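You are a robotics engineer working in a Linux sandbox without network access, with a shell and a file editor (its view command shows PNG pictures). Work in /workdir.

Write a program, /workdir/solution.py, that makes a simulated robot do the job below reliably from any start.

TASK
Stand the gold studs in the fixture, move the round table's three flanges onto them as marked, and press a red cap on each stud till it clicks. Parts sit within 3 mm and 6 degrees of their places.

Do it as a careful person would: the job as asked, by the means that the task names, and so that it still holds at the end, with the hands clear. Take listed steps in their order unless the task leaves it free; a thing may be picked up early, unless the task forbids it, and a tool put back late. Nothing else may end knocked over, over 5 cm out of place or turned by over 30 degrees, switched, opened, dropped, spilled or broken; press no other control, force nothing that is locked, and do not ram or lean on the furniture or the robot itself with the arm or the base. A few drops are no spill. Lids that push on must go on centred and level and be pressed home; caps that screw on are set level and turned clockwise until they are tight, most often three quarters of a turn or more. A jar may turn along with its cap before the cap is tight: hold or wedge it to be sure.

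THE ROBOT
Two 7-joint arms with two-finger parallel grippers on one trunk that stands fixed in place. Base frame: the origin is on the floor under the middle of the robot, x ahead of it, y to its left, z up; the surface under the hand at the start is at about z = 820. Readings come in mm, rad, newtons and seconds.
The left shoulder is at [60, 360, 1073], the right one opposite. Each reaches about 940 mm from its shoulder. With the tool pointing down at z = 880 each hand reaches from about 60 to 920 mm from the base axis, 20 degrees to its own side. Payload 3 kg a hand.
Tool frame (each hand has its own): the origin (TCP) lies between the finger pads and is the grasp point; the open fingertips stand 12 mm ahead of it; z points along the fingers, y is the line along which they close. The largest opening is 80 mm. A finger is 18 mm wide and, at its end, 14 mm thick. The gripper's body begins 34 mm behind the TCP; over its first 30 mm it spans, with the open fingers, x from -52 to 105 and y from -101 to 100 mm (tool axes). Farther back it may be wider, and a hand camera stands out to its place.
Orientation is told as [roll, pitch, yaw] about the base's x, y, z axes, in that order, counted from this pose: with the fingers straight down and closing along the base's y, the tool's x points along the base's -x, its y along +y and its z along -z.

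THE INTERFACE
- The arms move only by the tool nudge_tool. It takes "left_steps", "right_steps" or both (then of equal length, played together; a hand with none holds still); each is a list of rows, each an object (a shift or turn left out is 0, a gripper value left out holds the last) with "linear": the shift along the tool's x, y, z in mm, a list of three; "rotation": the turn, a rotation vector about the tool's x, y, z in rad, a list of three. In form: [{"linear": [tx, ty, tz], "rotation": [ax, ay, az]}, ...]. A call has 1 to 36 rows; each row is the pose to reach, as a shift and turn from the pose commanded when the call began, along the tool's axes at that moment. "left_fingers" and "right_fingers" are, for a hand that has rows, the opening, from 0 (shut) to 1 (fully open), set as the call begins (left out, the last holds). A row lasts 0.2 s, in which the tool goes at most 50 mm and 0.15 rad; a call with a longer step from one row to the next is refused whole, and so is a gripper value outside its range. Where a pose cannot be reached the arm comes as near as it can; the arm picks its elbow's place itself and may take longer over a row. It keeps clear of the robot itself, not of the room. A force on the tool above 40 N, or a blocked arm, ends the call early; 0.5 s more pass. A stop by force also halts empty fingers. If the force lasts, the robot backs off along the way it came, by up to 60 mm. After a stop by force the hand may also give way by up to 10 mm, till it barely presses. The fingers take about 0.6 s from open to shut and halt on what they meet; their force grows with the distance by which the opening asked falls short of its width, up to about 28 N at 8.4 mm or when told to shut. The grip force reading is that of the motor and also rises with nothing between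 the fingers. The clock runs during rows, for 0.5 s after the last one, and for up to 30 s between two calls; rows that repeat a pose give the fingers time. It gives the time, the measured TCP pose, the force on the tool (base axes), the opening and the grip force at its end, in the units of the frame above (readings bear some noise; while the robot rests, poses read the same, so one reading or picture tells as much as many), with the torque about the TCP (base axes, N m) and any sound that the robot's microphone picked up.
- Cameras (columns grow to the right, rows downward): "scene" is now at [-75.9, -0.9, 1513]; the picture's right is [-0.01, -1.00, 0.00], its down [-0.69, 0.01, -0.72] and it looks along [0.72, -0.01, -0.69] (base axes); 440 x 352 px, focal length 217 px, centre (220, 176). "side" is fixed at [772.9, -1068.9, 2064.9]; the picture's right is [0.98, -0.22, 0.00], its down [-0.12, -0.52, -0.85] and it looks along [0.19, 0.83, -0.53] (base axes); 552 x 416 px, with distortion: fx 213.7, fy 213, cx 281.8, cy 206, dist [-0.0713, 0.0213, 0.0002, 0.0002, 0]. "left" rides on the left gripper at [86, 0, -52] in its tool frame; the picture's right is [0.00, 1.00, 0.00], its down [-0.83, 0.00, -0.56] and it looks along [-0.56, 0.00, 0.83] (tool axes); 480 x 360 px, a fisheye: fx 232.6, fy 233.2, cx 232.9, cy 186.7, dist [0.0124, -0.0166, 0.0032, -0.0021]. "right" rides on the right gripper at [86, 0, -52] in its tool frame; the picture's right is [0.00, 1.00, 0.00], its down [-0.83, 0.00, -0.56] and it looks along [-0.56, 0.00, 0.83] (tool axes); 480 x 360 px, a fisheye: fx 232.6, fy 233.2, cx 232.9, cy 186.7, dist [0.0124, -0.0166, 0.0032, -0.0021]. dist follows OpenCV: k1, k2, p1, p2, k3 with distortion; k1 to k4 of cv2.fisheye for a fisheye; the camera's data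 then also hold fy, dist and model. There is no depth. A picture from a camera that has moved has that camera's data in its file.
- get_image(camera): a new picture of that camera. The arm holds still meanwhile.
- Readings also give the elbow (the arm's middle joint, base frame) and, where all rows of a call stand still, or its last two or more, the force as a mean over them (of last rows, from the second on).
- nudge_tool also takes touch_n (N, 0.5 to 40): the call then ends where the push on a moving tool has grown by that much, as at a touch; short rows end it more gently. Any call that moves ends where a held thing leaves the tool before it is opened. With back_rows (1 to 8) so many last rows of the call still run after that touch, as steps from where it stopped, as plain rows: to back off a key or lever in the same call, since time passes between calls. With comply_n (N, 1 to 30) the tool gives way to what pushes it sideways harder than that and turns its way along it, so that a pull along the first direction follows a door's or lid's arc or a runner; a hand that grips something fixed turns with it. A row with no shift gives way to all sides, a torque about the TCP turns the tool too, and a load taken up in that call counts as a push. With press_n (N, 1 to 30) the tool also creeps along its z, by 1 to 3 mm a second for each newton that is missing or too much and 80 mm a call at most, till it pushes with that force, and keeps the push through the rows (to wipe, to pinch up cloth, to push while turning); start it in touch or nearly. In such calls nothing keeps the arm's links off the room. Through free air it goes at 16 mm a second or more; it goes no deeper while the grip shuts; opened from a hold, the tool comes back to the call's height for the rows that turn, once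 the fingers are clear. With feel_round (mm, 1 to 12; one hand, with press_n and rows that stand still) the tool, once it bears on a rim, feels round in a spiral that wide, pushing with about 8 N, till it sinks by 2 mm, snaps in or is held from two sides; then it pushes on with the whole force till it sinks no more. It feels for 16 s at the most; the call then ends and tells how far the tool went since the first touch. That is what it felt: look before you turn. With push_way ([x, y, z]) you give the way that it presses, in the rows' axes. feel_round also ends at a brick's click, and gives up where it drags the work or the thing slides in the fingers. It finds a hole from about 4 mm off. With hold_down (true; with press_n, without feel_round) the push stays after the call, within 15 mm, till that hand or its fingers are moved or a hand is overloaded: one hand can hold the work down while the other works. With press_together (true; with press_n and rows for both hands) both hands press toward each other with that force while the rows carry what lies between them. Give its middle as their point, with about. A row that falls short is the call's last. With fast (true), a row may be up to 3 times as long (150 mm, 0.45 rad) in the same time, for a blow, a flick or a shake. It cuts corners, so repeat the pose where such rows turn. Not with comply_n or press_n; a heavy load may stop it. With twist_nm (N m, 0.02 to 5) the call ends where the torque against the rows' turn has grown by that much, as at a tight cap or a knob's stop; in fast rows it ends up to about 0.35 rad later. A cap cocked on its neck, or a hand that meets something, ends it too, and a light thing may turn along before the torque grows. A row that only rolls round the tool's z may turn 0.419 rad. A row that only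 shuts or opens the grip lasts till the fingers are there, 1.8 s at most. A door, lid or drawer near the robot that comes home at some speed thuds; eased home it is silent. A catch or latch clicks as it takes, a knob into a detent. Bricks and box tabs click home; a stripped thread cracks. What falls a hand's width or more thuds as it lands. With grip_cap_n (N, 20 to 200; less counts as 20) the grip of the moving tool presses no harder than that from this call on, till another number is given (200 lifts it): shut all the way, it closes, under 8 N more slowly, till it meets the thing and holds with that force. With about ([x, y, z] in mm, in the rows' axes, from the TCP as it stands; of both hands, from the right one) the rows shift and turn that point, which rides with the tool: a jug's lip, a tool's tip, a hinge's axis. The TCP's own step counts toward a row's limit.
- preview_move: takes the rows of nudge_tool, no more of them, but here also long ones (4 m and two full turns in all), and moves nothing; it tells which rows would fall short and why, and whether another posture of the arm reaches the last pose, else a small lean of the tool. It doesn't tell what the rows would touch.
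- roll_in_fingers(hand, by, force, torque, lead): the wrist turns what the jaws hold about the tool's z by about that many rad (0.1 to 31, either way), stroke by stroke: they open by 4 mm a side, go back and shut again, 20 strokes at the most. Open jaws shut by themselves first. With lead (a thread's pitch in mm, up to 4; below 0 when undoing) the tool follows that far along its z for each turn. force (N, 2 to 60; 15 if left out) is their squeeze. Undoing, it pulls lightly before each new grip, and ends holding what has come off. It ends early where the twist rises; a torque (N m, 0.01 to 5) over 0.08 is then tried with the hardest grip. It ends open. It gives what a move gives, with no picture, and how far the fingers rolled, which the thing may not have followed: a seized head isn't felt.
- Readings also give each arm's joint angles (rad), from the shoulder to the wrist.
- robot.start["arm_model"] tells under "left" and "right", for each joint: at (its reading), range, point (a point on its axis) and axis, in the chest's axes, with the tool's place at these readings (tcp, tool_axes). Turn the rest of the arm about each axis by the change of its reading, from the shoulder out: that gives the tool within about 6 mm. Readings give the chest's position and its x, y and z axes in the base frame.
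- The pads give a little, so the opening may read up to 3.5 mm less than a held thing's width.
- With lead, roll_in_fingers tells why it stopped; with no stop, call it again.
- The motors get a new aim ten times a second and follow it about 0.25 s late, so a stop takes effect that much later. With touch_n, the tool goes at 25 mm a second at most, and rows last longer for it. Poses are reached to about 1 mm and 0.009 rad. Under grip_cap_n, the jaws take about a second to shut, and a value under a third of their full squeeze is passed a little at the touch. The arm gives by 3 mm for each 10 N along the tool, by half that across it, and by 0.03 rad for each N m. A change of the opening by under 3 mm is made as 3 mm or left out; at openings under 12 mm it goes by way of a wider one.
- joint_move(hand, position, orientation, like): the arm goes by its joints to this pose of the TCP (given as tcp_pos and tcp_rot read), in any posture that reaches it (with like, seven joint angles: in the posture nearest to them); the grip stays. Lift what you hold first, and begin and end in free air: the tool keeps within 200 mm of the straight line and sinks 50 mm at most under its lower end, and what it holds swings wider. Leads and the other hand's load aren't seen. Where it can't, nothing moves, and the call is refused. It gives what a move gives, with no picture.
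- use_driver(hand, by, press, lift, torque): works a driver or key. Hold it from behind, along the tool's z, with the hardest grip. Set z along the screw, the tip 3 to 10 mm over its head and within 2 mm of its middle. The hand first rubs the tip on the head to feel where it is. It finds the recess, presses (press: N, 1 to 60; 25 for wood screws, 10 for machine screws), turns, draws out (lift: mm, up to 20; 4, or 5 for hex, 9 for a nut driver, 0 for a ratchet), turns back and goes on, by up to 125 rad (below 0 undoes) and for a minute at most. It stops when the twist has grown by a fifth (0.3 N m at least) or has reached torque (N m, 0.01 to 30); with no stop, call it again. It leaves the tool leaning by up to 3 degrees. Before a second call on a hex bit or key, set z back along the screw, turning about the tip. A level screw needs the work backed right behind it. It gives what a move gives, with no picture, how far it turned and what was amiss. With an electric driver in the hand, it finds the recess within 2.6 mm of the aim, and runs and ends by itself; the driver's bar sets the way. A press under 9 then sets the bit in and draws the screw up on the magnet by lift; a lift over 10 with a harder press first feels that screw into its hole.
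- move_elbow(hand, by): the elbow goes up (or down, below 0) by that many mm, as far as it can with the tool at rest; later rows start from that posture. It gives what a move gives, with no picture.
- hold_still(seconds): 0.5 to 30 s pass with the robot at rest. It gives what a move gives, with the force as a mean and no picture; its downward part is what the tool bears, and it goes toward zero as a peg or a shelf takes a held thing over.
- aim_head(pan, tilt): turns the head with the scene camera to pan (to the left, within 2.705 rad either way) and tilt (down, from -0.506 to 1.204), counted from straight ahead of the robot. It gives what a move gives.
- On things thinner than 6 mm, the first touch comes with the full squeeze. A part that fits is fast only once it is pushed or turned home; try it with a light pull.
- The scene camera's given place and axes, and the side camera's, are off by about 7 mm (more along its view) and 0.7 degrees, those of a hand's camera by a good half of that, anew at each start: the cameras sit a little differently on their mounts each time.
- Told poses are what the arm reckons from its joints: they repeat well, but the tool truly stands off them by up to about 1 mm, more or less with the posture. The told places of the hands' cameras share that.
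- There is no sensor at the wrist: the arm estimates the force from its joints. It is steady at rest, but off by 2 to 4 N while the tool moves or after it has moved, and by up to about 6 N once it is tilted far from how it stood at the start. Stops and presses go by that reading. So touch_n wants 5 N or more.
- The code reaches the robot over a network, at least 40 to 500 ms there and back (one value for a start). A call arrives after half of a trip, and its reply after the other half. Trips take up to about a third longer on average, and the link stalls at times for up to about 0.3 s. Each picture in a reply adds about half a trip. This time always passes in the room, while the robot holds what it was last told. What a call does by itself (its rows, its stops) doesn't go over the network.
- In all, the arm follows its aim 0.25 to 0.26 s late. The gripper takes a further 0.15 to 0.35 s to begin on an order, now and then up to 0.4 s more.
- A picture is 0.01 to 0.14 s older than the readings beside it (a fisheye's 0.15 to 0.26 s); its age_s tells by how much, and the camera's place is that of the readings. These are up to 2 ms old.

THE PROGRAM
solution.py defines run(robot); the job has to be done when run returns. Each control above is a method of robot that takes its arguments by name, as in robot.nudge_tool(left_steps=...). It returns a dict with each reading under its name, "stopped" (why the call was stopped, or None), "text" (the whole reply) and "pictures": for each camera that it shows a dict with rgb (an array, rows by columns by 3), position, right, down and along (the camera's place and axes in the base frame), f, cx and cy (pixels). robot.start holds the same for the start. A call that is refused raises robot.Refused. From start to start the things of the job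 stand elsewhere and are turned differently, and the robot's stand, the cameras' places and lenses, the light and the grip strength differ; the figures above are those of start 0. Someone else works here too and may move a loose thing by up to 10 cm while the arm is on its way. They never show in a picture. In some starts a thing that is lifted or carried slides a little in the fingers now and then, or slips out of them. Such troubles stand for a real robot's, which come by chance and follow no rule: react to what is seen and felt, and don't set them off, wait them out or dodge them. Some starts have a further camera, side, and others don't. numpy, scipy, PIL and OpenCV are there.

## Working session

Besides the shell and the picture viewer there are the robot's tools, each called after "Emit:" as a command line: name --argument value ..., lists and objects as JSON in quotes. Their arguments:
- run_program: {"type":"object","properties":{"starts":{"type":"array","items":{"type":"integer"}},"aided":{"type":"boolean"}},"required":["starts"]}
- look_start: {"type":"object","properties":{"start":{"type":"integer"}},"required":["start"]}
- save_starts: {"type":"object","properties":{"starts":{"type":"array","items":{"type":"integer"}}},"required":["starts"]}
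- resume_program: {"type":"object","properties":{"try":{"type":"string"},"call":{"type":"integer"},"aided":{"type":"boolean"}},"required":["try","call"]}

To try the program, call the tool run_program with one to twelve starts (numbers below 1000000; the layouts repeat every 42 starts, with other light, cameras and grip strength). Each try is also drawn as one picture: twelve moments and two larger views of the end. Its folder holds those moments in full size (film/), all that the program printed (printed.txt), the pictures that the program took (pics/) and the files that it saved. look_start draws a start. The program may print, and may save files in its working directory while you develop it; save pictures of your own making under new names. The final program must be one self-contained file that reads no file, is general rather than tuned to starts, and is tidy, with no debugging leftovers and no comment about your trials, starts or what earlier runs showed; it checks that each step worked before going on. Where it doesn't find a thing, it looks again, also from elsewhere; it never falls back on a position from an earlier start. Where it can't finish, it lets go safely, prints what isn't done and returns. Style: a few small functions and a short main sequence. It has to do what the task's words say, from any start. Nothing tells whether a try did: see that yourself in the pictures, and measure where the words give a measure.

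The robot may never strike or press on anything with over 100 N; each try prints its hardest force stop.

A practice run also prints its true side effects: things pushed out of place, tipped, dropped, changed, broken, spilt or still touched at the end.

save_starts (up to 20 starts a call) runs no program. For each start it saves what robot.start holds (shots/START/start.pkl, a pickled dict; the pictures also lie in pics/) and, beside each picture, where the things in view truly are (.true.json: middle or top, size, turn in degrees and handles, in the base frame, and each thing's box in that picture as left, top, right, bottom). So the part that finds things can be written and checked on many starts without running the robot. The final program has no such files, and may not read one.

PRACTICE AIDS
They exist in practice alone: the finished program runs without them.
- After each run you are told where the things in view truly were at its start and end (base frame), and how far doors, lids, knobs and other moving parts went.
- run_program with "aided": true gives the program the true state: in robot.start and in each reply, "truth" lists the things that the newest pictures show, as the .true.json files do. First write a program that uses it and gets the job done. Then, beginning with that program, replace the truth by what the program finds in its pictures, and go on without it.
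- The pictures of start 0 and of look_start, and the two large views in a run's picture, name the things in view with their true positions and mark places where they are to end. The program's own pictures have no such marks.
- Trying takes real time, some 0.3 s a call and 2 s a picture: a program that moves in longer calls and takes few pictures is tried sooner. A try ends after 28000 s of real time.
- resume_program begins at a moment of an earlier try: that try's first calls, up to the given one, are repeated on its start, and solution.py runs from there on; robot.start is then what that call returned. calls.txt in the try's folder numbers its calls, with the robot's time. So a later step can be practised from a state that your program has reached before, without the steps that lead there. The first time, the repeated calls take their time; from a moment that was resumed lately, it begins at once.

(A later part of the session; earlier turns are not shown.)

```bash
cd /workdir && cat src/d_station.py src/e_parts.py src/f_cell.py
```

```text
# ---------------------------------------------------------------- the station, measured from the round table's axis

FIXTURE_X, LANE_X, SEATS_Y = -240.0, -345.0, (150.0, 25.0, -100.0)
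LANDMARKS = [("light", -277.4, -262.2, y - 37.3, y + 37.3, 824.4) for y in SEATS_Y] + [
    ("dark", -140.6, -119.6, -294.5, -205.5, 860.5), ("light", -275.0, -195.0, -501.0, -337.0, 828.0)]
BAR = ("light", -261.1, -218.9, -161.2, 211.4, BAR_TOP)
PAD = np.array([[9.5, 1.5, 8.7], [9.5, 8.8, 8.7], [9.5, 8.8, -5.4], [-9.5, 8.8, -5.4], [-9.5, 1.5, -5.4]])
FURNITURE = [
    block(-510, 2000, -2000, 2000, BENCH),
    post(0, 0, TABLE_RADIUS, TABLE_TOP, 876), post(0, 0, 72, 876), block(-90, 90, -90, 90, 830),        # round table
    *(post(x, y, 6.5, 839) for x, y in product((-78, 78), repeat=2)),
    post(0, 0, 30, 891.5, 880), *([*(spin(turn) @ [x, y, 0])[:2], 14, 4, turn + 57 * np.sign(y * (128 - x)), 0, 880, 891]
                                  for turn, x, y in product(range(0, 360, 90), (100, 156), (-38, 38))),
    [130, -130, 42, 11, -45, 0, 906, 917], post(109, -109, 9, 975, 902), post(156, -156, 25, 990),       # its sensor
    [135, -135, 35, 8, -45, 0, 915, 995],
    block(-278, -205, -161, 211, 824), block(-261, -219, -161, 211, BAR_TOP),                           # fixture
    block(-227.5, -112.5, -311, -188.5, 860), post(-184, -284, 13, 871), post(-184, -223, 14, 868),     # control box
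    [-184, -223, 15.5, 4, 45, 0, 700, 886], block(-145, -124, -329, -170, 823), block(-216, -194, -329, -170, 823),
    [-81, -237, 32, 3.5, 4, 0, 700, 824], [0, -227, 51, 4, 10, 0, 700, 824],                            # its cable
    post(-105, -405, 45, 870), block(-275, -195, -501, -337, 828),                                      # cup, plate
    block(-19, 200, -470, -280, 856), block(8, 60, -456, -382, 865), block(55, 200, -465, -285, 869),   # scale
    block(-90, -20, -620, -475, 830), block(-95, -50, -730, -640, 850),                                 # bolts, gauge
    block(-135, -55, -885, -765, 858), block(0, 200, -900, -520, 1150),                                 # test rig
]
FIXED = len(FURNITURE) + 1      # with the trays


class Station:
    """Where the station stands, and where the trays begin in it (x and y)."""

    def __init__(self, origin, yaw):
        self.origin, self.yaw, self.trays = origin, yaw, (-300, 215)

    def point(self, *local):
        return self.origin + np.stack(np.broadcast_arrays(*local), -1) @ spin(self.yaw).T

    def local(self, points):
        return (points - self.origin) @ spin(self.yaw)

    def prisms(self):
        prisms = np.array(FURNITURE + [block(self.trays[0], 200, self.trays[1], 520, 865)], float)
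        prisms[:, :2] = self.point(prisms[:, 0], prisms[:, 1], 0)[:, :2]
        prisms[:, 4] += self.yaw
        return prisms


def spot_station(view):
    """Searches a picture for the landmarks together: the best match's score, and the station that it gives."""
    best = (0, None)
    for yaw in range(-12, 13, 2):
        score = 0
        for colour, x0, x1, y0, y1, z in LANDMARKS:
            pattern = np.pad(np.ones((round((x1 - x0) / 2.5), round((y1 - y0) / 2.5)), np.float32), [(2, 2), (5, 5)])
            xs = 500 + (x0 + x1) / 2 + 2.5 * (np.arange(240 + len(pattern)) - (len(pattern) - 1) / 2)
            ys = -250 + (y0 + y1) / 2 + 2.5 * (np.arange(380 + len(pattern.T)) - (len(pattern.T) - 1) / 2)
            plan = np.nan_to_num(abs(view.sample(colour, Station(np.zeros(3), yaw).point(xs[:, None], ys, z))), nan=1)
            plan[::2, ::2] += 0.1
            score = score + cv2.matchTemplate(plan, pattern, cv2.TM_CCOEFF_NORMED) * (1 if colour == "light" else -1)
        row, column = np.unravel_index(score.argmax(), score.shape)
        if score.max() / len(LANDMARKS) > best[0]:
            best = score.max() / len(LANDMARKS), Station(spin(yaw) @ [500 + 2.5 * row, -250 + 2.5 * column, 0], yaw)
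    return best


def outline(corners, eye):
    """Points along a line through the corners, and the normals to their right as the eye sees them."""
    sides = [(np.linspace(a, b, int(norm(b - a) / 10) + 6)[1:-1], b - a) for a, b in zip(corners, corners[1:])]
    return np.vstack([points for points, _ in sides]), np.vstack([unit(np.cross(way, eye - points)) for points, way in sides])


def edge_rows(view, colour, points, normals, reach, station=None):
    """One equation for each edge point: how the mount and the station move it, its offset in pixels, and a weight."""
    shifts, falls = view.edge_shifts(colour, points, normals, reach)
    rows = np.c_[-normals @ view.axes.T, -np.cross(points - view.eye, normals) @ view.axes.T, np.zeros((len(points), 3))]
    if station:
        rows[:, 6:] = np.c_[normals[:, :2], np.radians(np.cross(points - station.origin, normals)[:, 2])]
    return np.c_[rows * view.focal[0] / norm(points - view.eye, axis=1, keepdims=True), shifts, np.clip(falls / 0.25, 0, 1)]


def pad_rows(view, reach):
    pad = PAD + [0, view.width / 2, 0]
    return np.vstack([edge_rows(view, "dark", *outline(corners @ view.tool.T + view.tcp, view.eye), reach)
                      for corners in (pad[::-1], pad * [1, -1, 1])]) * ([1] * 10 + [5])


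def landmark_rows(view, station, reach):
    found = [np.zeros((0, 11))]
    for colour, x0, x1, y0, y1, z in LANDMARKS + [BAR]:
        points, normals = outline(station.point(np.r_[x0, x1, x1, x0, x0], np.r_[y0, y0, y1, y1, y0], z), view.eye)
        seen = np.isfinite(view.sample(colour, points)) & (norm(points - view.eye, axis=1) < 350)
        if seen.any():
            found.append(edge_rows(view, colour, points[seen], normals[seen], reach, station))
    return np.vstack(found)


def robust_step(found, stiffness, offset):
    """Least squares that lets outliers go; each unknown is also tied, by its stiffness, to where it began."""
    rows, shifts, weights, step = found[:, :9], found[:, 9], found[:, 10], np.zeros(9)
    for scale in (4, 2, 1, 1):
        trust = weights / (1 + ((rows @ step - shifts) / scale) ** 2)
        step = np.linalg.solve((rows.T * trust) @ rows + np.diag(stiffness), (rows.T * trust) @ shifts - stiffness * offset)
    return step


def calibrate(arm, views, station):
    """Fits the camera's mount and the station's place to the finger pads and the landmarks.

    Gives the station as this arm sees it, and the share of the edge points that agree."""
    for pads, marks in zip((18, 9, 4, 3, 3, 3, 3, 3, 3, 3, 2, 2), (0, 0, 0, 14, 12, 10, 8, 6, 4, 3, 2, 2)):
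        found = [pad_rows(view, pads) for view in views]
        found += [landmark_rows(view.furnish(station.prisms()) if marks in (14, 4) else view, station, marks)
                  for view in views if marks]
        found = np.vstack(found)
        step = robust_step(found, np.repeat([0.1, 1e5 if 0 < marks < 9 else 1e8, 0.01], 3), np.r_[arm.mount, 0, 0, 0])
        arm.mount, station = arm.mount + step[:6], Station(station.origin + [*step[6:8], 0], station.yaw + step[8])
        for view in views:
            view.remount(arm.mount)
    return station, np.mean((abs(found[:, 9]) < 1) & (found[:, 10] > 0.3))


# ---------------------------------------------------------------- parts

def rod(radius, ends, levels):
    return np.vstack([ring(radius, 10) @ spin(18.0 * level) + z * UP for level, z in enumerate(np.linspace(*ends, levels))])


def flange_outline(offset):
    """Points round a flange and round its middle hole, moved out of the metal by the offset."""
    normals = heading(np.r_[0:61.1:30.5, 61.1, 61.1, 61.1, 61.1, 75.5])
    quarter = np.array([[46.0, 0, 0]]) * np.r_[1, 1, 1, 0.75, 0.5, 0.25, 0, 0][:, None]
    quarter = quarter + normals * (35.5 + offset - quarter[:, :1] * 22.5 / 46)
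    quarters = [quarter * [x, y, 1] for x, y in product((1, -1), repeat=2)]
    return np.vstack(quarters + [ring(22.5 - offset, 16)])


COLOURS = {"stud": "gold", "cap": "red", "brass": "warm", "copper": "warm", "blue": "blue", "rake": "steel"}
FLANGES = ("brass", "copper", "blue")
PLATE = np.vstack([flange_outline(0) + 3 * UP, flange_outline(0) - 3 * UP])
SKINS = {"stud": np.vstack([rod(9, (15.5, 18.5), 2), rod(5, (-18.5, 10), 5)]), "cap": rod(7, (-12, 12), 4),
         "rake": np.vstack([PLATE] + [rod(5, (-31, -8), 4) + [x, 0, 0] for x in (-46, 46)]), **dict.fromkeys(FLANGES, PLATE)}
DIAMETER, LYING = {"stud": 10, "cap": 14}, {"stud": -97, "cap": -90}
POSTURES = {kind: ((0, [0]), (pitch, range(0, 360, 20))) for kind, pitch in LYING.items()}
OFFSETS = np.array([-1.1, -3.0, 1.1, 3.0])
ROUND_OUTLINES = {      # along the axis, radius, and angle round the axis, counted from across the line of sight
    "stud": np.array([*product((-16, -10, -4, 2, 8), [5], (0, 180)), *product([-18.5], [4.6], (-50, -90, -130)),
                      *product([18.5], [9], range(10, 171, 26)), *product([15.5], [9], (-12, -38, -142, -168))]),
    "cap": np.array([*product((-10, -5, 0, 5, 10), [7], (0, 180)), *product([12], [7], range(30, 151, 30)),
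                     *product([-12], [7], range(-150, -29, 30))])}


def flat_outlines(kind, poses, eye):
    """Points just inside and just outside the outline of a flange; only the rake's top face shows its colour."""
    points = placed(flange_outline(0), poses)
    normals = placed(flange_outline(1), poses) - points
    faces = np.sign(np.sum(normals * (points - eye), -1, keepdims=True) + 1e6 * (kind == "rake"))
    points = points - 3 * faces * tool_axes(poses)[:, None, :, 2]
    return np.concatenate([points + offset * normals for offset in OFFSETS], 1)


def round_outlines(kind, poses, eye):
    """Points just inside and just outside the outline that a round part shows to the eye."""
    along, radius, angle = ROUND_OUTLINES[kind].T[..., None]
    axis, sight = tool_axes(poses)[:, None, :, 2], unit(poses[:, None, :3] - eye)
    across = unit(np.cross(axis, sight))
    upward, sideways = np.cross(sight, across) * np.sin(np.radians(angle)), across * np.cos(np.radians(angle))
    rim = np.cross(axis, across) * np.sign(np.sum(axis * sight, -1, keepdims=True)) * np.sin(np.radians(angle))
    points = poses[:, None, :3] + along * axis + radius * (sideways + rim)
    points[..., 2] = np.maximum(points[..., 2], BAR_TOP * (poses[:, 2:3] > BAR_TOP + 12))       # a pocket hides a stud's foot
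    return np.concatenate([points + offset * (sideways + upward) for offset in OFFSETS], 1)


class Part:
    """A loose part, with a pose like a hand's: it stands at pitch 0, and lying, its foot points along the yaw."""

    def __init__(self, kind, pose):
        self.kind, self.pose, self.flat = kind, pose, kind not in POSTURES
        self.glimpsed = self.pressed = False

    @property
    def centre(self):
        return self.pose[:3]

    @property
    def lying(self):
        return 45 < abs(self.pose[4]) < 135

    @property
    def standing(self):
        return abs(self.pose[4]) <= 45

    @property
    def leaning(self):
        return self.flat and norm(self.pose[4:]) > 3

    def points(self):
        return placed(SKINS[self.kind], self.pose)

    def prisms(self):
        (x, y, z, yaw), top = self.pose[:4], self.points()[:, 2].max()
        if self.flat:
            studs = [post(*tip[:2], 5, tip[2]) for tip in placed(np.array([[-46, 0, -31], [46, 0, -31]]), self.pose)]
            plate = [[x, y, half, 0, yaw, radius, z - 15, placed(PLATE, self.pose)[:, 2].max()]
                     for half, radius in ((0, 35.5), (25, 25), (46, 13))]
            return plate + studs * (self.kind == "rake")
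        if self.kind == "cap":
            return [[x, y, 12, 7, yaw, 0, 700, top] if self.lying else post(x, y, 7, top)]
        if self.lying:
            return [[x, y, 18.5, 5, yaw, 0, 700, z + 6], [*placed(17 * UP[None], self.pose)[0, :2], 2, 9, yaw, 0, 700, top]]
        return [post(x, y, 9, z - 15), post(x, y, 5, top)]

    def contrast(self, view, poses):
        """For each pose and outline point: how much more of the part's colour is inside than outside."""
        points = (flat_outlines if self.flat else round_outlines)(self.kind, poses, view.eye)
        inside, outside = np.split(view.sample(COLOURS[self.kind], points), 2, 1)
        if self.kind == "rake":     # steel has little colour, so a step in brightness counts too
            within, without = np.split(view.sample("light", points), 2, 1)
            inside = inside + np.minimum(3 * abs(within - without) / (within + without + 0.1), 0.5)
        return inside - outside

    def choose(self, views, poses):
        """Takes the pose that matches best, of those that are not sunk into the bench."""
        poses = poses[placed(SKINS[self.kind][::3], poses)[..., 2].min(1) > BENCH - 1.5]
        scores = sum(np.nan_to_num(self.contrast(view, poses) - 0.2).mean(1) for view in views)
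        self.pose = poses[np.argmax(scores)]
        return scores.max()

    def fit(self, views, free=False):
        """Moves the pose to the best match nearby; only a free fit, to views from two sides, changes height and slope."""
        sights = unit(self.centre - [view.eye for view in views])
        free = free and (sights @ sights.T).min() < 0.95
        steps = [3, 3, 3 * free, 4 if self.flat else 12 * self.lying, 5 * free * (self.lying or self.leaning), 5 * free * self.leaning]
        moves = np.array(list(product(*([0, -step, step] if step else [0] for step in steps))))
        for scale in (1, 1, 0.5, 0.5, 0.25, 0.25, 0.12, 0.12, 0.06):
            score = self.choose(views, self.pose + scale * moves)
        return score

    def land(self, views):
        """Lowers a part that seems to float over the bench along a line of sight, if it matches about as well there."""
        drops = np.arange(0, 15, 0.5)
        drop = drops[np.argmin(gap(self.points() - drops[:, None, None] * UP, widened(views[0].prisms, 2), 1).min(1) > 0.2)]
        if drop > 2 and self.points()[:, 2].min() - drop < BAR_TOP - 5:
            floating, score = self.pose, self.choose(views, self.pose[None])
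            sights = self.centre - [view.eye for view in views]
            self.choose(views, shifted(self.pose, drop * sights / -sights[:, 2:]))
            if self.fit(views) < 0.85 * score:
                self.pose = floating

    def lean(self, views):
        """Lets a flat part lean on something, if it matches clearly better so."""
        self.pose = pose_at(self.centre, self.pose[3])
        score, level = self.fit(views, True), self.pose
        if self.support(views)[1] < 0.8:
            *shift, turn, slope, way = combinations((0, -7, 7), (0, -7, 7), (0, -9, 9), (0, -12, 12), (10, 22, 35), range(0, 360, 30))
            self.choose(views[:3], level + pose_at(np.transpose(shift), turn, *(slope * heading(way).T[:2])))
            if self.fit(views, True) < score + 0.06 * len(views) or norm(self.pose[4:]) < 6.5:
                self.pose = level

    def settle(self, views):
        """A part that seems to be all but at rest on the bench or on the round table is taken to be so."""
        if self.flat and len(views) > 1:
            self.lean(views)
        if self.leaning:
            return
        self.land(views)
        resting = pose_at(self.centre, self.pose[3], LYING[self.kind] if self.lying else self.pose[4] * (not self.flat))
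        resting[2] += BENCH - placed(SKINS[self.kind], resting)[:, 2].min()
        if self.flat and self.centre[2] > 880:
            resting[2] = np.clip(self.centre[2], TABLE_TOP + 3.5, TABLE_TOP + 6)
        propped = not self.flat and room(SKINS[self.kind], resting, views[0].prisms[1:]) < -1.5
        if abs(resting[2] - self.pose[2]) < (5 if self.flat else 2.2) and not propped:
            self.pose = resting
            self.fit(views)

    def shade(self, views, colour, points):
        """The colour at points of the part, given in its own frame, in all the views that show them."""
        values = np.hstack([view.sample(colour, placed(points, self.pose)) for view in views])
        return values[np.isfinite(values)]

    def orient(self, view):
        """Turns a cap's pose end for end if a close view shows its dark bore at the other end than its foot."""
        facing = tool_axes(self.pose)[:, 2] @ unit(view.eye - self.centre)
        end = self.shade([view], "light", np.vstack([ring(4, 12), ring(2, 8)]) + 12 * np.sign(facing) * UP)
        if self.kind == "cap" and abs(facing) > 0.72 and norm(view.eye - self.centre) < 150 and len(end) > 15:
            if (np.percentile(end, 10) < 0.6 * np.percentile(end, 90)) != (facing > 0):
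                self.pose = pose_at(self.centre, self.pose[3] + 180, -180 - self.pose[4] if self.lying else 180 - self.pose[4])

    def support(self, views):
        """How much of the part is in sight, summed over the views, and how well that much matches."""
        contrast = np.hstack([self.contrast(view, self.pose[None])[0] for view in views])
        seen = np.isfinite(contrast)
        return seen.mean() * len(views), contrast[seen].sum() / max(seen.sum(), 1)

    def shows_in(self, views):
        seen, match = self.support(views)
        if seen < 0.35 or match < (0.53 if self.kind == "rake" else 0.4):
            return False
        if COLOURS[self.kind] == "warm":
            return (np.percentile(self.shade(views, "ruddy", flange_outline(-5)), 75) > 0.42) == (self.kind == "copper")
        return True


def grid(reach, step):
    return np.array([[x, y, 0] for x, y in product(np.arange(-reach, reach + 1, step), repeat=2)])


def best_views(views, kind, centre):
    """The nearest views that show the place; flat parts must not be seen too much from the side."""
    flat = kind not in POSTURES
    views = [view for view in views if np.isfinite(view.sample("light", centre + ring(30 if flat else 8))).mean() > 0.4
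             and norm(view.eye - centre) < 450 and unit(view.eye - centre)[2] > 0.42 * flat]
    return sorted(views, key=lambda view: norm(view.eye - centre))[:4]


def best_part(kind, views, centres):
    """The part of this kind, about one of the centres, that matches the views best."""
    found = []
    for pitch, yaws in POSTURES.get(kind, [(0, range(0, 180, 10))]):
        part = Part(kind, None)
        part.choose(views[:3], np.vstack([pose_at(centres, yaw, pitch) for yaw in yaws]))
        found.append((part.fit(views, free=True), part))
    part = max(found, key=lambda pair: pair[0])[1]
    part.settle(views)
    return part


def discover(kind, views, known, allowed):
    """The parts of a kind that the views show, besides the known ones, at allowed places; the surest come first."""
    found, flat = [], kind not in POSTURES
    for view in views:
        for spot, area in view.blobs(COLOURS[kind], known + found):
            back = (view.eye - spot) / (view.eye - spot)[2]
            near = best_views(views, kind, spot + 7 * back)
            if area < (500 if flat else 40) or not allowed(kind, spot) or not near:
                continue
            rises = [4, 18] if flat else [1, 7, 13, 19, 25]
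            part = best_part(kind, near, np.vstack([spot + rise * back + (grid(30, 6) if flat else grid(8, 4)) for rise in rises]))
            if part.shows_in(near) and allowed(kind, part.centre) and all(
                    norm(part.centre - other.centre) > (30 if other.flat and flat else 10) for other in known + found):
                part.glimpsed = part.support([view for view in near if norm(view.eye - spot) < 300] or near[:1])[0] < 1.5
                found.append(part)
    return sorted(found, key=lambda part: -np.prod(part.support(best_views(views, kind, part.centre) or views)))


# ---------------------------------------------------------------- moving about

TABLE_EXIT = ((-60, 60), (-165, 165), (-315, 150), (LANE_X, 130))


class Cell:
    """The robot, and what it knows of its surroundings."""

    def __init__(self, robot):
        self.robot = robot
        self.arms = self.left, self.right = Arm(robot, "left"), Arm(robot, "right")
        self.station, self.seats, self.parts = None, {}, []
        self.rake, self.rake_home, self.tried = None, None, []
        self.focus, self.inspected, self.setbacks, self.chance = None, None, 0, np.random.default_rng(0)

    def all(self, *kinds):
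        return [part for part in self.parts if part.kind in kinds]

    def obstacles(self, *ignored):
        return np.vstack([self.station.prisms()] + [part.prisms() for part in self.parts if part not in ignored])

    def repeats(self, poses):
        """How often a grip or a push has already been made from about each of the poses."""
        return sum(norm(poses[:, :3] - pose[:3], axis=1) + abs(wrap(poses[:, 3] - pose[3])) < 25 for pose in self.tried)

    def leg(self, arm, start, end):
        """The two ends of the lowest way, between two poses or above them, that keeps the hand and its load clear."""
        skin, prisms = np.vstack([hand_skin(arm.width), arm.load()]), self.obstacles()
        ways = [[start, end]] + [[pose_at([*start[:2], z], *start[3:]), pose_at([*end[:2], z], *end[3:])]
                                 for z in max(start[2], end[2]) + np.arange(0, 400, 12)]
        for way in ways:
            if room(skin, between(*way, 14, 7), prisms, 13).min() > 12:
                return way
        raise Trouble("there is no free way")

    def detour(self, start, end):
        """Places by which a load keeps away from the narrow gaps, in which it could not be picked up if it fell."""
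        if norm(self.station.local(start)[:2]) < TABLE_RADIUS and start[2] > TABLE_TOP + 30:
            return self.station.point(*np.transpose(TABLE_EXIT), [start[2], start[2], start[2], end[2]])
        lane = self.station.point(LANE_X, np.arange(-940, 240, 40), min(start[2], end[2]))
        places, prisms = np.vstack([start, end, lane]), self.obstacles()[1:]
        prisms[:, 6] = BENCH
        nearness = 70 - gap(np.linspace(places, places[:, None], 15) * [1, 1, 0] + (BENCH + 40) * UP, prisms, 70).clip(0)
        risks = norm(places - places[:, None], axis=-1) * (400 + np.mean(nearness ** 2, 0))
        totals = risks[0][:, None] + risks + risks[1] + 0.01 * np.tri(len(places))
        return places[list(np.unravel_index(totals.argmin(), totals.shape))]

    def routes(self, arm, goal):
        """Routes to the goal: detours for a load, the direct one, and one that turns the hand where the arm is at ease."""
        easy = arm.shoulder + 520 * heading(bearing(goal[:3] - arm.shoulder)) - 70 * UP
        detour = self.detour(arm.pose[:3], goal[:3]) if arm.held else []
        for places, turn in [(detour, k) for k in (len(detour) - 1, 0, 1)[:len(detour)]] + [([], 0), ([easy, easy], 1)]:
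            stops = [pose_at(place, *(arm.pose if k < turn else goal)[3:]) for k, place in enumerate(places)]
            stops = distinct([arm.pose, *stops, goal])
            corners = [pose for start, end in zip(stops, stops[1:]) for pose in self.leg(arm, start, end)]
            yield distinct([arm.pose, *corners, goal])[1:] or [goal]

    def park(self, arm):
        """Puts the empty hand up out of the way, with the arm in its easy posture."""
        if not arm.parked:
            raised = shifted(arm.pose, max(1010 - arm.pose[2], 0) * UP)
            uncrossed = shifted(raised, [0, arm.sign * max(-150 - arm.sign * raised[1], 0), 0])
            arm.nudge(trace([arm.pose, raised, uncrossed], 40, 7))
            like = [-0.35, -0.6, 0, 2.55, 0, 1.15, -0.35]
            arm.note(self.robot.joint_move(hand=arm.side, position=arm.rest[:3].tolist(), orientation=[0, 0, 0], like=like),
                     arm.rest)

    def try_travel(self, arm, path):
        """Goes to the start of the path if the arm can get there and follow it."""
        self.park(self.right if arm is self.left else self.left)
        for route in self.routes(arm, path[0]):
            if arm.can_follow([*route, *path[1:]]):
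                arm.move(*route)
                return True
        return False

    def ranked(self, arms, poses, costs):
        """Arm, pose and the pose's number, from the easiest on; after setbacks the order is stirred."""
        options = []
        for arm in arms:
            wound, strain = arm.wound(poses), arm.strain(poses)
            totals = costs + strain + 0.04 * abs(wound[:, 3] - arm.pose[3]) + 15 * arm.parked
            totals += self.chance.normal(0, 3 * self.setbacks, len(poses))
            options += [(totals[k], arm, wound[k], k) for k in np.flatnonzero(strain < 100)]
        return [option[1:] for option in sorted(options, key=lambda option: option[0])]

    def begin(self, options):
        """Travels to the first of the options (arm, path, ...) that the arm can follow, and gives it; else None."""
        refused = []
        for option in options:
            arm, path = option[:2]
            if not any(other is arm and norm((path[-1] - pose) / [5, 5, 5, 1, 0.7, 1]) < 18 for other, pose in refused):
                if self.try_travel(arm, path):
                    return option
                refused.append((arm, path[-1]))
            if len(refused) > 10:
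                break
        return None
```

```bash
cd /workdir && cat src/g_look.py src/h_grip.py
```

```text
# ---------------------------------------------------------------- looking

NEEDED = {"brass": 1, "copper": 1, "blue": 1, "stud": 6, "cap": 6}
HEIGHTS = {"stud": 851.0, "cap": 860.0, **dict.fromkeys(FLANGES, 839.0)}
WORK_AREA = ((-515, -275, -900, 515), (-275, -100, -760, 515), (-100, -20, -630, 220), (-20, 130, -280, 220))
SURVEY = {      # place in the station, yaw, elevation and distance of each picture
    "left": [(-250, 30, 830, 75, 55, 200), (-230, 20, 840, 0, 68, 200), (-30, 80, 895, 20, 60, 200),
             (-30, -80, 895, -30, 60, 200), (-110, 0, 895, -170, 85, 200), (-235, -120, 840, -90, 58, 200),
             (-150, 5, 830, -2, 30, 215), (-143, -46, 830, 18, 30, 215), (-124, -84, 830, 34, 30, 215)],
    "right": [(-240, -270, 830, 0, 65, 220), (-105, -270, 830, 90, 75, 230), (-110, -330, 830, 175, 72, 220),
              (-160, -520, 830, 175, 72, 220), (-240, -500, 830, 0, 65, 220), (-170, -420, 830, -70, 65, 230)]}


def look(cell, arm):
    return arm.look().furnish(cell.station.prisms())


def look_at(cell, arms, target, yaw=None, elevation=55, distance=190, earlier=()):
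    """A picture of the target from about the given direction, away from the earlier views; None if there is none."""
    turn, slope, pitch = combinations(np.arange(-180, 180, 30), np.unique([elevation, 22, 32, 45, 65]), np.arange(-30, 46, 15))
    yaws = turn + (yaw or 0)
    ways = UP * np.sin(np.radians(slope))[:, None] - heading(yaws) * np.cos(np.radians(slope))[:, None]
    poses = pose_at(target + distance * ways, yaws, pitch)
    poses[:, :3] -= tool_axes(poses) @ CAMERA
    good = (slope - pitch >= 40) & (slope - pitch <= 88) & (first_hits(target, ways, widened(cell.station.prisms(), 3)) > distance)
    for view in earlier:
        good &= ways @ unit(view.eye - target) < 0.9
    good[good] = clear(hand_skin(max(arm.width for arm in arms)), poses[good], cell.obstacles(), 8)
    costs = 2 * abs(slope - elevation) + 0.5 * abs(pitch) + abs(turn) * (yaw is not None)
    option = cell.begin((arm, [pose]) for arm, pose, _ in cell.ranked(arms, poses[good], costs[good]))
    return option and look(cell, option[0])


def allowed(station, kind, point):
    """Whether a part of the job can be there; spare parts and brass fittings lie elsewhere."""
    x, y, z = station.local(point)
    if np.hypot(x, y) < TABLE_RADIUS and z > 880:
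        return kind in FLANGES
    return (z < 895 and any(x0 < x < x1 and y0 < y < y1 for x0, x1, y0, y1 in WORK_AREA)
            and (x < station.trays[0] + 10 or y < station.trays[1] + 10) and gap(point, station.prisms()[:-1]) > -4)


def review(cell, views):
    """Brings what is known of the parts up to date with the views."""
    for part in cell.all(*NEEDED):
        near = [view for view in best_views(views, part.kind, part.centre) if norm(view.eye - part.centre) < 270]
        if near and not covered(cell, part) and part.support(near)[0] > 0.7:
            part.fit(near, free=True)
            part.settle(near)
            if part.glimpsed or not part.shows_in(near):
                cell.parts.remove(part)
    for kind in lacking(cell):
        found = list(seated(cell, kind, views))
        found += discover(kind, views, cell.parts + found, lambda *place: allowed(cell.station, *place))
        cell.parts += found[:NEEDED[kind] - len(cell.all(kind))]


def places(cell, kind):
    """Where the middles of the parts of a kind are to end."""
    ys = [cell.seats[kind]] if kind in FLANGES else [y + end for y in SEATS_Y for end in (46, -46)]
    return cell.station.point(FIXTURE_X, np.array(ys), HEIGHTS[kind])


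def seated(cell, kind, views):
    """The parts of a kind that the views show at their places in the fixture, besides the known ones."""
    for place in places(cell, kind):
        part, near = Part(kind, pose_at(place, cell.station.yaw + 90)), best_views(views, kind, place)
        if len(near) > 1 and all(norm(place - other.centre) > 20 for other in cell.all(kind)):
            part.fit(near, free=True)
            if part.shows_in(near) and norm(part.centre - place) < 6:
                yield part


def covered(cell, part):
    """Whether a stud has a flange or a cap on it."""
    return part.kind == "stud" and any(
        other.centre[2] > BAR_TOP and norm(other.centre[:2] - part.centre[:2]) < (50 if other.flat else 5)
        for other in cell.all("cap", *FLANGES))


def lacking(cell):
    return [kind for kind, count in NEEDED.items() if len(cell.all(kind)) < count]


def look_round(cell, target, count=2):
    views = []
    for _ in range(count):
        views += filter(None, [look_at(cell, cell.arms, target, earlier=views)])
    review(cell, views)
    return views


def take_pictures(cell, arm):
    views = [look_at(cell, [arm], cell.station.point(x, y, z), *direction) for x, y, z, *direction in SURVEY[arm.side]]
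    return [view for view in views if view]


def find_station(cell):
    """Finds the station roughly, from high above; also gives the picture."""
    cell.park(cell.right)
    for x, y in ((480, 180), (560, 60), (480, 300), (420, 60)):
        cell.left.move(pose_at([x, y, 1150], 0))
        view = cell.left.look().furnish([block(-2000, 2000, -2000, 2000, BENCH)])
        score, station = spot_station(view)
        if score > 0.35:
            return station, view
    raise Trouble("the fixture was not found")


def lettering(word):
    """A word as it looks on a label, at two pixels a millimetre."""
    ink = cv2.putText(np.zeros((80, 400), np.uint8), word.upper(), (10, 60), cv2.FONT_HERSHEY_SIMPLEX, 2, 255, 7)
    x, y, width, height = cv2.boundingRect(ink)
    ink = cv2.resize(ink[y:y + height, x:x + width], (20 * len(word), 21), interpolation=cv2.INTER_AREA)
    return cv2.GaussianBlur(np.pad(-ink.astype(np.float32), [(0, 0), (66 - 10 * len(word),) * 2]), (0, 0), 1)


def read_labels(station, views):
    """Which flange each seat of the fixture is marked for: the seat's y for each kind."""
    scores = {}
    for y, kind in product(SEATS_Y, FLANGES):
        label = station.point(np.arange(-262, -277, -0.5)[:, None], y + np.arange(36, -36, -0.5), 824.4)
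        plans = (view.sample("light", label) for view in views)
        scores[kind, y] = max((cv2.matchTemplate(plan, lettering(kind), cv2.TM_CCOEFF_NORMED).max()
                               for plan in plans if np.isfinite(plan).all()), default=0)
    return dict(max((list(zip(FLANGES, ys)) for ys in permutations(SEATS_Y)), key=lambda pairs: sum(map(scores.get, pairs))))


def measure_trays(station, view):
    """The green tray stands a little differently each time."""
    x, y = combinations(np.arange(-360, -150, 3), np.arange(180, 360, 3))
    green = view.sample("green", station.point(x, y, 826)[None], hiding=False)[0] > 0.5
    if green.sum() > 300:
        station.trays = np.percentile(x[green], 1) - 8, max(np.percentile(y[green], 1) - 4, 214)


def survey(cell):
    """Measures the station and both cameras, reads the labels, and finds the parts."""
    (cell.station, overview), views = find_station(cell), []
    for arm in cell.arms:
        pictures, station = take_pictures(cell, arm), cell.station
        for _ in range(3):
            station, share = calibrate(arm, pictures, station)
            if share > 0.75:
                break
        else:
            raise Trouble("the station was not made out")
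        if arm is cell.left:
            cell.station = station
        arm.bias = cell.station.point(-220, -300, 0) - station.point(-220, -300, 0)
        arm.pose[:3] += arm.bias
        for view in pictures:
            view.tcp = view.tcp + arm.bias
            view.remount(arm.mount)
        views += [view.furnish(cell.station.prisms()) for view in pictures]
    overview.remount(cell.left.mount)
    measure_trays(cell.station, overview)
    cell.seats = read_labels(cell.station, views)
    review(cell, views)
    search(cell, views)


def unseen(cell, place, views):
    """Whether a lacking part could be at the place without showing well in any of the views."""
    return any(allowed(cell.station, kind, place) and all(norm(view.eye - place) > 250 for view in best_views(views, kind, place))
               for kind in lacking(cell))


def search(cell, views=()):
    """Looks for lacking parts at the places that the views do not show well, the nearest first."""
    x, y = combinations(np.arange(-490, 130, 25), np.arange(-890, 515, 25))
    floor = cell.station.point(x, y, 843 - 14 * (abs(x - FIXTURE_X) > 25))
    top = cell.station.point(*ring(115, 8)[:, :2].T, TABLE_TOP + 6)
    places = np.vstack([top, floor[gap(floor, cell.station.prisms()) > 0]])
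    likely = cell.station.point(-180, -150, 830) if cell.focus is None else cell.focus
    while lacking(cell):
        places = [place for place in places if unseen(cell, place, views)]
        if not places:
            raise Trouble(f"not all parts were found ({', '.join(lacking(cell))})")
        nearest = min(places, key=lambda place: norm(place - likely))
        places, views = [place for place in places if norm(place - nearest) > 30], look_round(cell, nearest)


def take_stock(cell):
    """Finds the lacking parts, and has a good look at those that were only glimpsed."""
    search(cell)
    for centre in [part.centre for part in cell.parts if part.glimpsed]:
        look_round(cell, centre, 3)
    for part in cell.parts:
        part.glimpsed = False
    search(cell)


# ---------------------------------------------------------------- gripping

PITCHES = (0, 6, -6, 12, -12, 17, 22, -24, -33, 30, 38, 45, 53)
TIPPING_PITCH = -30
RAKE_HOLDS = combinations(np.arange(-180, 180, 15), (0, 18, 35, 45, 53))      # the hand's turn and pitch


def tip_drop(pitch):
    """How far the fingers' lowest corner is below the TCP."""
    return 12.5 * np.cos(np.radians(pitch)) + 9 * abs(np.sin(np.radians(pitch)))


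def grips(anchor, width, span, yaws, pitches, depths, slides=(0,), cost=0):
    """Ways to pinch a line through the anchor: rows of pose, width and cost.

    The line reaches span[0] along the yaw and span[1] up, both ways. The fingers end at a depth below the anchor, and
    the anchor is a slide ahead of the TCP. Grips that get little of the line between the pads cost more."""
    yaw, pitch, depth, slide = combinations(yaws, pitches, depths, slides)
    poses = pose_at(anchor - heading(yaw) * slide[:, None] + UP * (tip_drop(pitch) - depth)[:, None], yaw, pitch)
    line = (span[0] * heading(yaw) + span[1] * UP)[:, None] * np.linspace(-1, 1, 25)[:, None]
    x, _, z = np.moveaxis((anchor + line - poses[:, None, :3]) @ tool_axes(poses), -1, 0)
    held = np.minimum(np.mean((abs(x) < 8.5) & (z > -7) & (z < 11), 1) * 2 * max(span), 16)
    costs = cost + 0.3 * abs(pitch) + 2 * (16 - held) + 0.5 * abs(slide) + abs(depth - depths[0])
    return np.c_[poses, np.full(len(yaw), width), costs][held > 5]


def top_grips(part):
    """Grips straight from above on a standing stud or cap."""
    return grips(part.centre, DIAMETER[part.kind], (0, 12), np.arange(0, 360 * part.standing, 15), [0], [3.5])


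def tipping_grips(part):
    """Grips from which the wrist can tip a lying part onto its foot, or lay down a cap that is upside down."""
    yaws, slide = ([part.pose[3]], 6 if part.kind == "cap" else 9) if part.lying else (np.arange(0, 360, 30), 2)
    return grips(part.centre, DIAMETER[part.kind], (12, 0), yaws, [TIPPING_PITCH], [5.7], [slide], cost=-70)


def wall_grips(part, angles=(90, 270), sides=(-90,), pitches=(0,)):
    """Grips on a flange with one finger in its middle hole, at angles from its long axis; it tapers toward its ends."""
    rows = []
    for angle in angles:
        taper = np.radians(max(abs(angle % 180 - 90) - 29, 0))
        width = np.round(min((35.5 + 9 * np.sin(taper)) / np.cos(taper), 59) - 18.8)
        anchor, = placed((18.8 + width / 2) * heading([-angle + 180]) - 3 * UP, part.pose)
        yaws, cost = bearing(anchor - part.centre) - np.array(sides), 0.4 * abs(angle % 180 - 90) + 70 * taper
        rows.append(grips(anchor, width, (9, 0), yaws, pitches, (6, 5.3, 4.7) + (9, 12) * int(part.leaning), cost=cost))
        rows.append(grips(anchor, width, (9, 0), yaws, pitches, [3.5], cost=cost + 40))
    return np.vstack(rows)


def rake_hands(rakes, turns, pitches):
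    """Poses of a hand that holds the rake by its rear stud; with no turn, the fingers point along the rake."""
    return pose_at(placed(np.array([[46, 0, -21]]), rakes)[..., 0, :], rakes[..., 3] + 180 + turns, pitches)


def rake_grips(rake, turns, pitches, costs=0):
    """Grips on either stud of the rake."""
    ends = rake.pose, pose_at(rake.centre, rake.pose[3] + 180, *-rake.pose[4:])
    hands = np.vstack([rake_hands(end, turns, pitches) for end in ends])
    return np.c_[hands, np.full(len(hands), 10), costs + np.tile(0.2 * pitches + 10 * (abs(turns) < 25), 2)]


def any_grips(part):
    """All grips by which a part can be carried; a slanting one turns a lying part as the fingers shut."""
    if part.kind == "rake":
        return rake_grips(part, *RAKE_HOLDS)
    if part.flat:
        return wall_grips(part, np.r_[0, 41:140:7, 180, 221:320:7], (90, -90), PITCHES)
    rows = [] if part.standing else [tipping_grips(part)]
    if not part.lying:
        return np.vstack(rows + [grips(part.centre, DIAMETER[part.kind], (0, 12), np.arange(0, 360, 10), PITCHES,
                                       (3.5, -3, -9, 10), (0, 4, -4, 8, -8))])
    for slant in np.arange(-82.5, 91, 7.5):
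        across = 2 * abs((part.points() - part.centre) @ heading(part.pose[3] + slant + 90)).max()
        most = 6 if 35 < abs(slant) < 72 else 9     # gripped by its corners, a part shoots out from the pads' edge
        rows.append(grips(part.centre, np.ceil(across / 2) * 2 if slant else DIAMETER[part.kind], (11 - abs(slant) / 22, 0),
                          part.pose[3] + slant + np.r_[0, 180], PITCHES, (5.7, 4.3, 3), np.arange(-most, most + 1, 3),
                          cost=min(abs(slant), 110 - abs(slant))))
    shallow = grips(part.centre + 4 * UP, rows[-1][0, -2], (5, 0), part.pose[3] + np.r_[90, 270], PITCHES, (3.5, 2), cost=60)
    return np.vstack(rows + [shallow])


def way_in(cell, goal, opening, prisms, load=np.zeros((0, 3)), load_prisms=()):
    """A path from high up, by a point close by, to the goal, that is free for the hand and for the load; or None."""
    back, least, hand = heading(goal[3]) * np.sign(goal[4]), min(room(load, goal, load_prisms), 0.5) - 0.3, hand_skin(opening)
    for slope in np.radians([90, 78, 62, 45, 28] if goal[4] else [90]):
        near = shifted(goal, 42 * (UP * np.sin(slope) + back * np.cos(slope)))
        poses = trace([goal, near, shifted(near, 60 * UP)], 4)
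        if (clear(hand, poses, prisms, 0.9).all() and clear(load, poses, load_prisms, least).all()
                and clear(hand, poses[poses[:, 2] > near[2] - 1], cell.obstacles()).all()):
            return [shifted(near, 45 * UP), near, goal]
    return None


def approaches(cell, part, rows, arms, margin):
    """The grips that keep the margin to all sides, the best first: arm, path, opening and the width to expect."""
    others = cell.obstacles(part)
    prisms = widened(others if part.kind in FLANGES else cell.obstacles(), margin - 0.9)
    poses, (widths, costs) = np.tile(rows[:, :-2], (2, 1)), np.tile(rows[:, -2:], (2, 1)).T
    snug = np.arange(len(poses)) >= len(rows)
    openings, costs = widths + np.where(snug, max(3 + 2 * margin, 3.5), 15), costs + 12 * snug + 30 * cell.repeats(poses)
    free = np.zeros(len(poses), bool)
    for width, opening in set(zip(widths, openings)):
        some = np.flatnonzero((widths == width) & (openings == opening))
        some = some[clear(hand_skin(opening), poses[some], prisms, 0.9)]
        free[some] = clear(hand_skin(width)[:2 * len(FINGER)], poses[some], widened(others, min(margin, 0)), 0.9)
    best = np.flatnonzero(free)[np.argsort(costs[free])[:4000]]
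    tight = ~clear(hand_skin(20), poses[best], widened(others[1:], margin + 3), 0.9)
    for arm, pose, k in cell.ranked(arms, poses[best], costs[best] + 20 * tight)[:300]:
        load, opening = (part.points() - pose[:3]) @ tool_axes(pose), openings[best[k]]
        path = way_in(cell, pose, opening, prisms, load, widened(others, min(margin - 2.4, 0)))
        if path:
            yield arm, path, opening, widths[best[k]]


def plain_grips(part):
    return wall_grips(part) if part.flat else top_grips(part)


def at_hand(cell, part):
    """Whether the left hand can take the part from above, well away from the fixture and the round table."""
    x, y, z = cell.station.local(part.centre)
    return ((x < -310 or y < -320) and z < 860 and not part.leaning
            and any(approaches(cell, part, plain_grips(part), [cell.left], 3)))


def confirm(cell, part, view):
    """Fits a part to a close view of it, unless it is hidden there or leans; raises Trouble if it is not in its place."""
    if part.support([view])[0] > 0.4 and not part.leaning:
        part.fit([view])
        if not part.shows_in([view]):
            cell.parts.remove(part)
            raise Trouble(f"a {part.kind} is not where it was")
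        part.orient(view)


def close_in(cell, part, plans):
    """Goes near the part by the best of the plans (arm, path, opening, ...) and looks at it; plans anew if it is off.

    Gives the plan and a last small correction for it, or None if there is no plan."""
    for lenience in (1, 1.3, 1.8, 2.4):
        plan = cell.begin(plans())
        if not plan:
            return None
        (arm, (_, near, goal, *_), opening, *_), planned, cell.focus = plan, part.pose, part.centre
        if opening != arm.opening:
            arm.fingers(opening)
        arm.move(near)
        confirm(cell, part, look(cell, arm))
        turn = part.pose[3] - planned[3]
        shift = part.centre + spin(turn) @ (goal - planned)[:3] - goal[:3]
        if max(norm(shift) / 2.2, abs(turn) / (1.5 if part is cell.rake else 8)) < lenience and part.pose[4] == planned[4]:
            return *plan, shift
    raise Trouble(f"a {part.kind} was not made out")


def pick(cell, part, choices, arms, margin=2.4):
    """Picks the part up by the best of the grips that `choices` gives; the arm that has it, or None if none can."""
    plan = close_in(cell, part, lambda: approaches(cell, part, choices(part), arms, margin))
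    if plan:
        arm, path, _, width, shift = plan
        grasp(cell, arm, part, shifted(path[-1], shift), width)
    return plan and arm


def grasp(cell, arm, part, goal, width):
    cell.tried.append(goal)
    with arm.visit(goal, step=3.5):
        if norm(arm.pose[:3] - goal[:3]) > 3.8:
            raise Trouble(f"the hand met something on its way to a {part.kind}")
        opening = arm.opening
        arm.fingers(0)
        if not DIAMETER.get(part.kind, min(width, 17)) - 4 < arm.width < width + 2.5:
            arm.fingers(opening)
            raise Trouble(f"the fingers missed a {part.kind}")
        if not part.flat and arm.width < DIAMETER[part.kind] + 2:
            part.pose[3] += wrap(2 * (goal[3] - part.pose[3])) / 2 if part.lying else goal[3] - part.pose[3]
        cell.parts.remove(part)
        arm.take(part)
```

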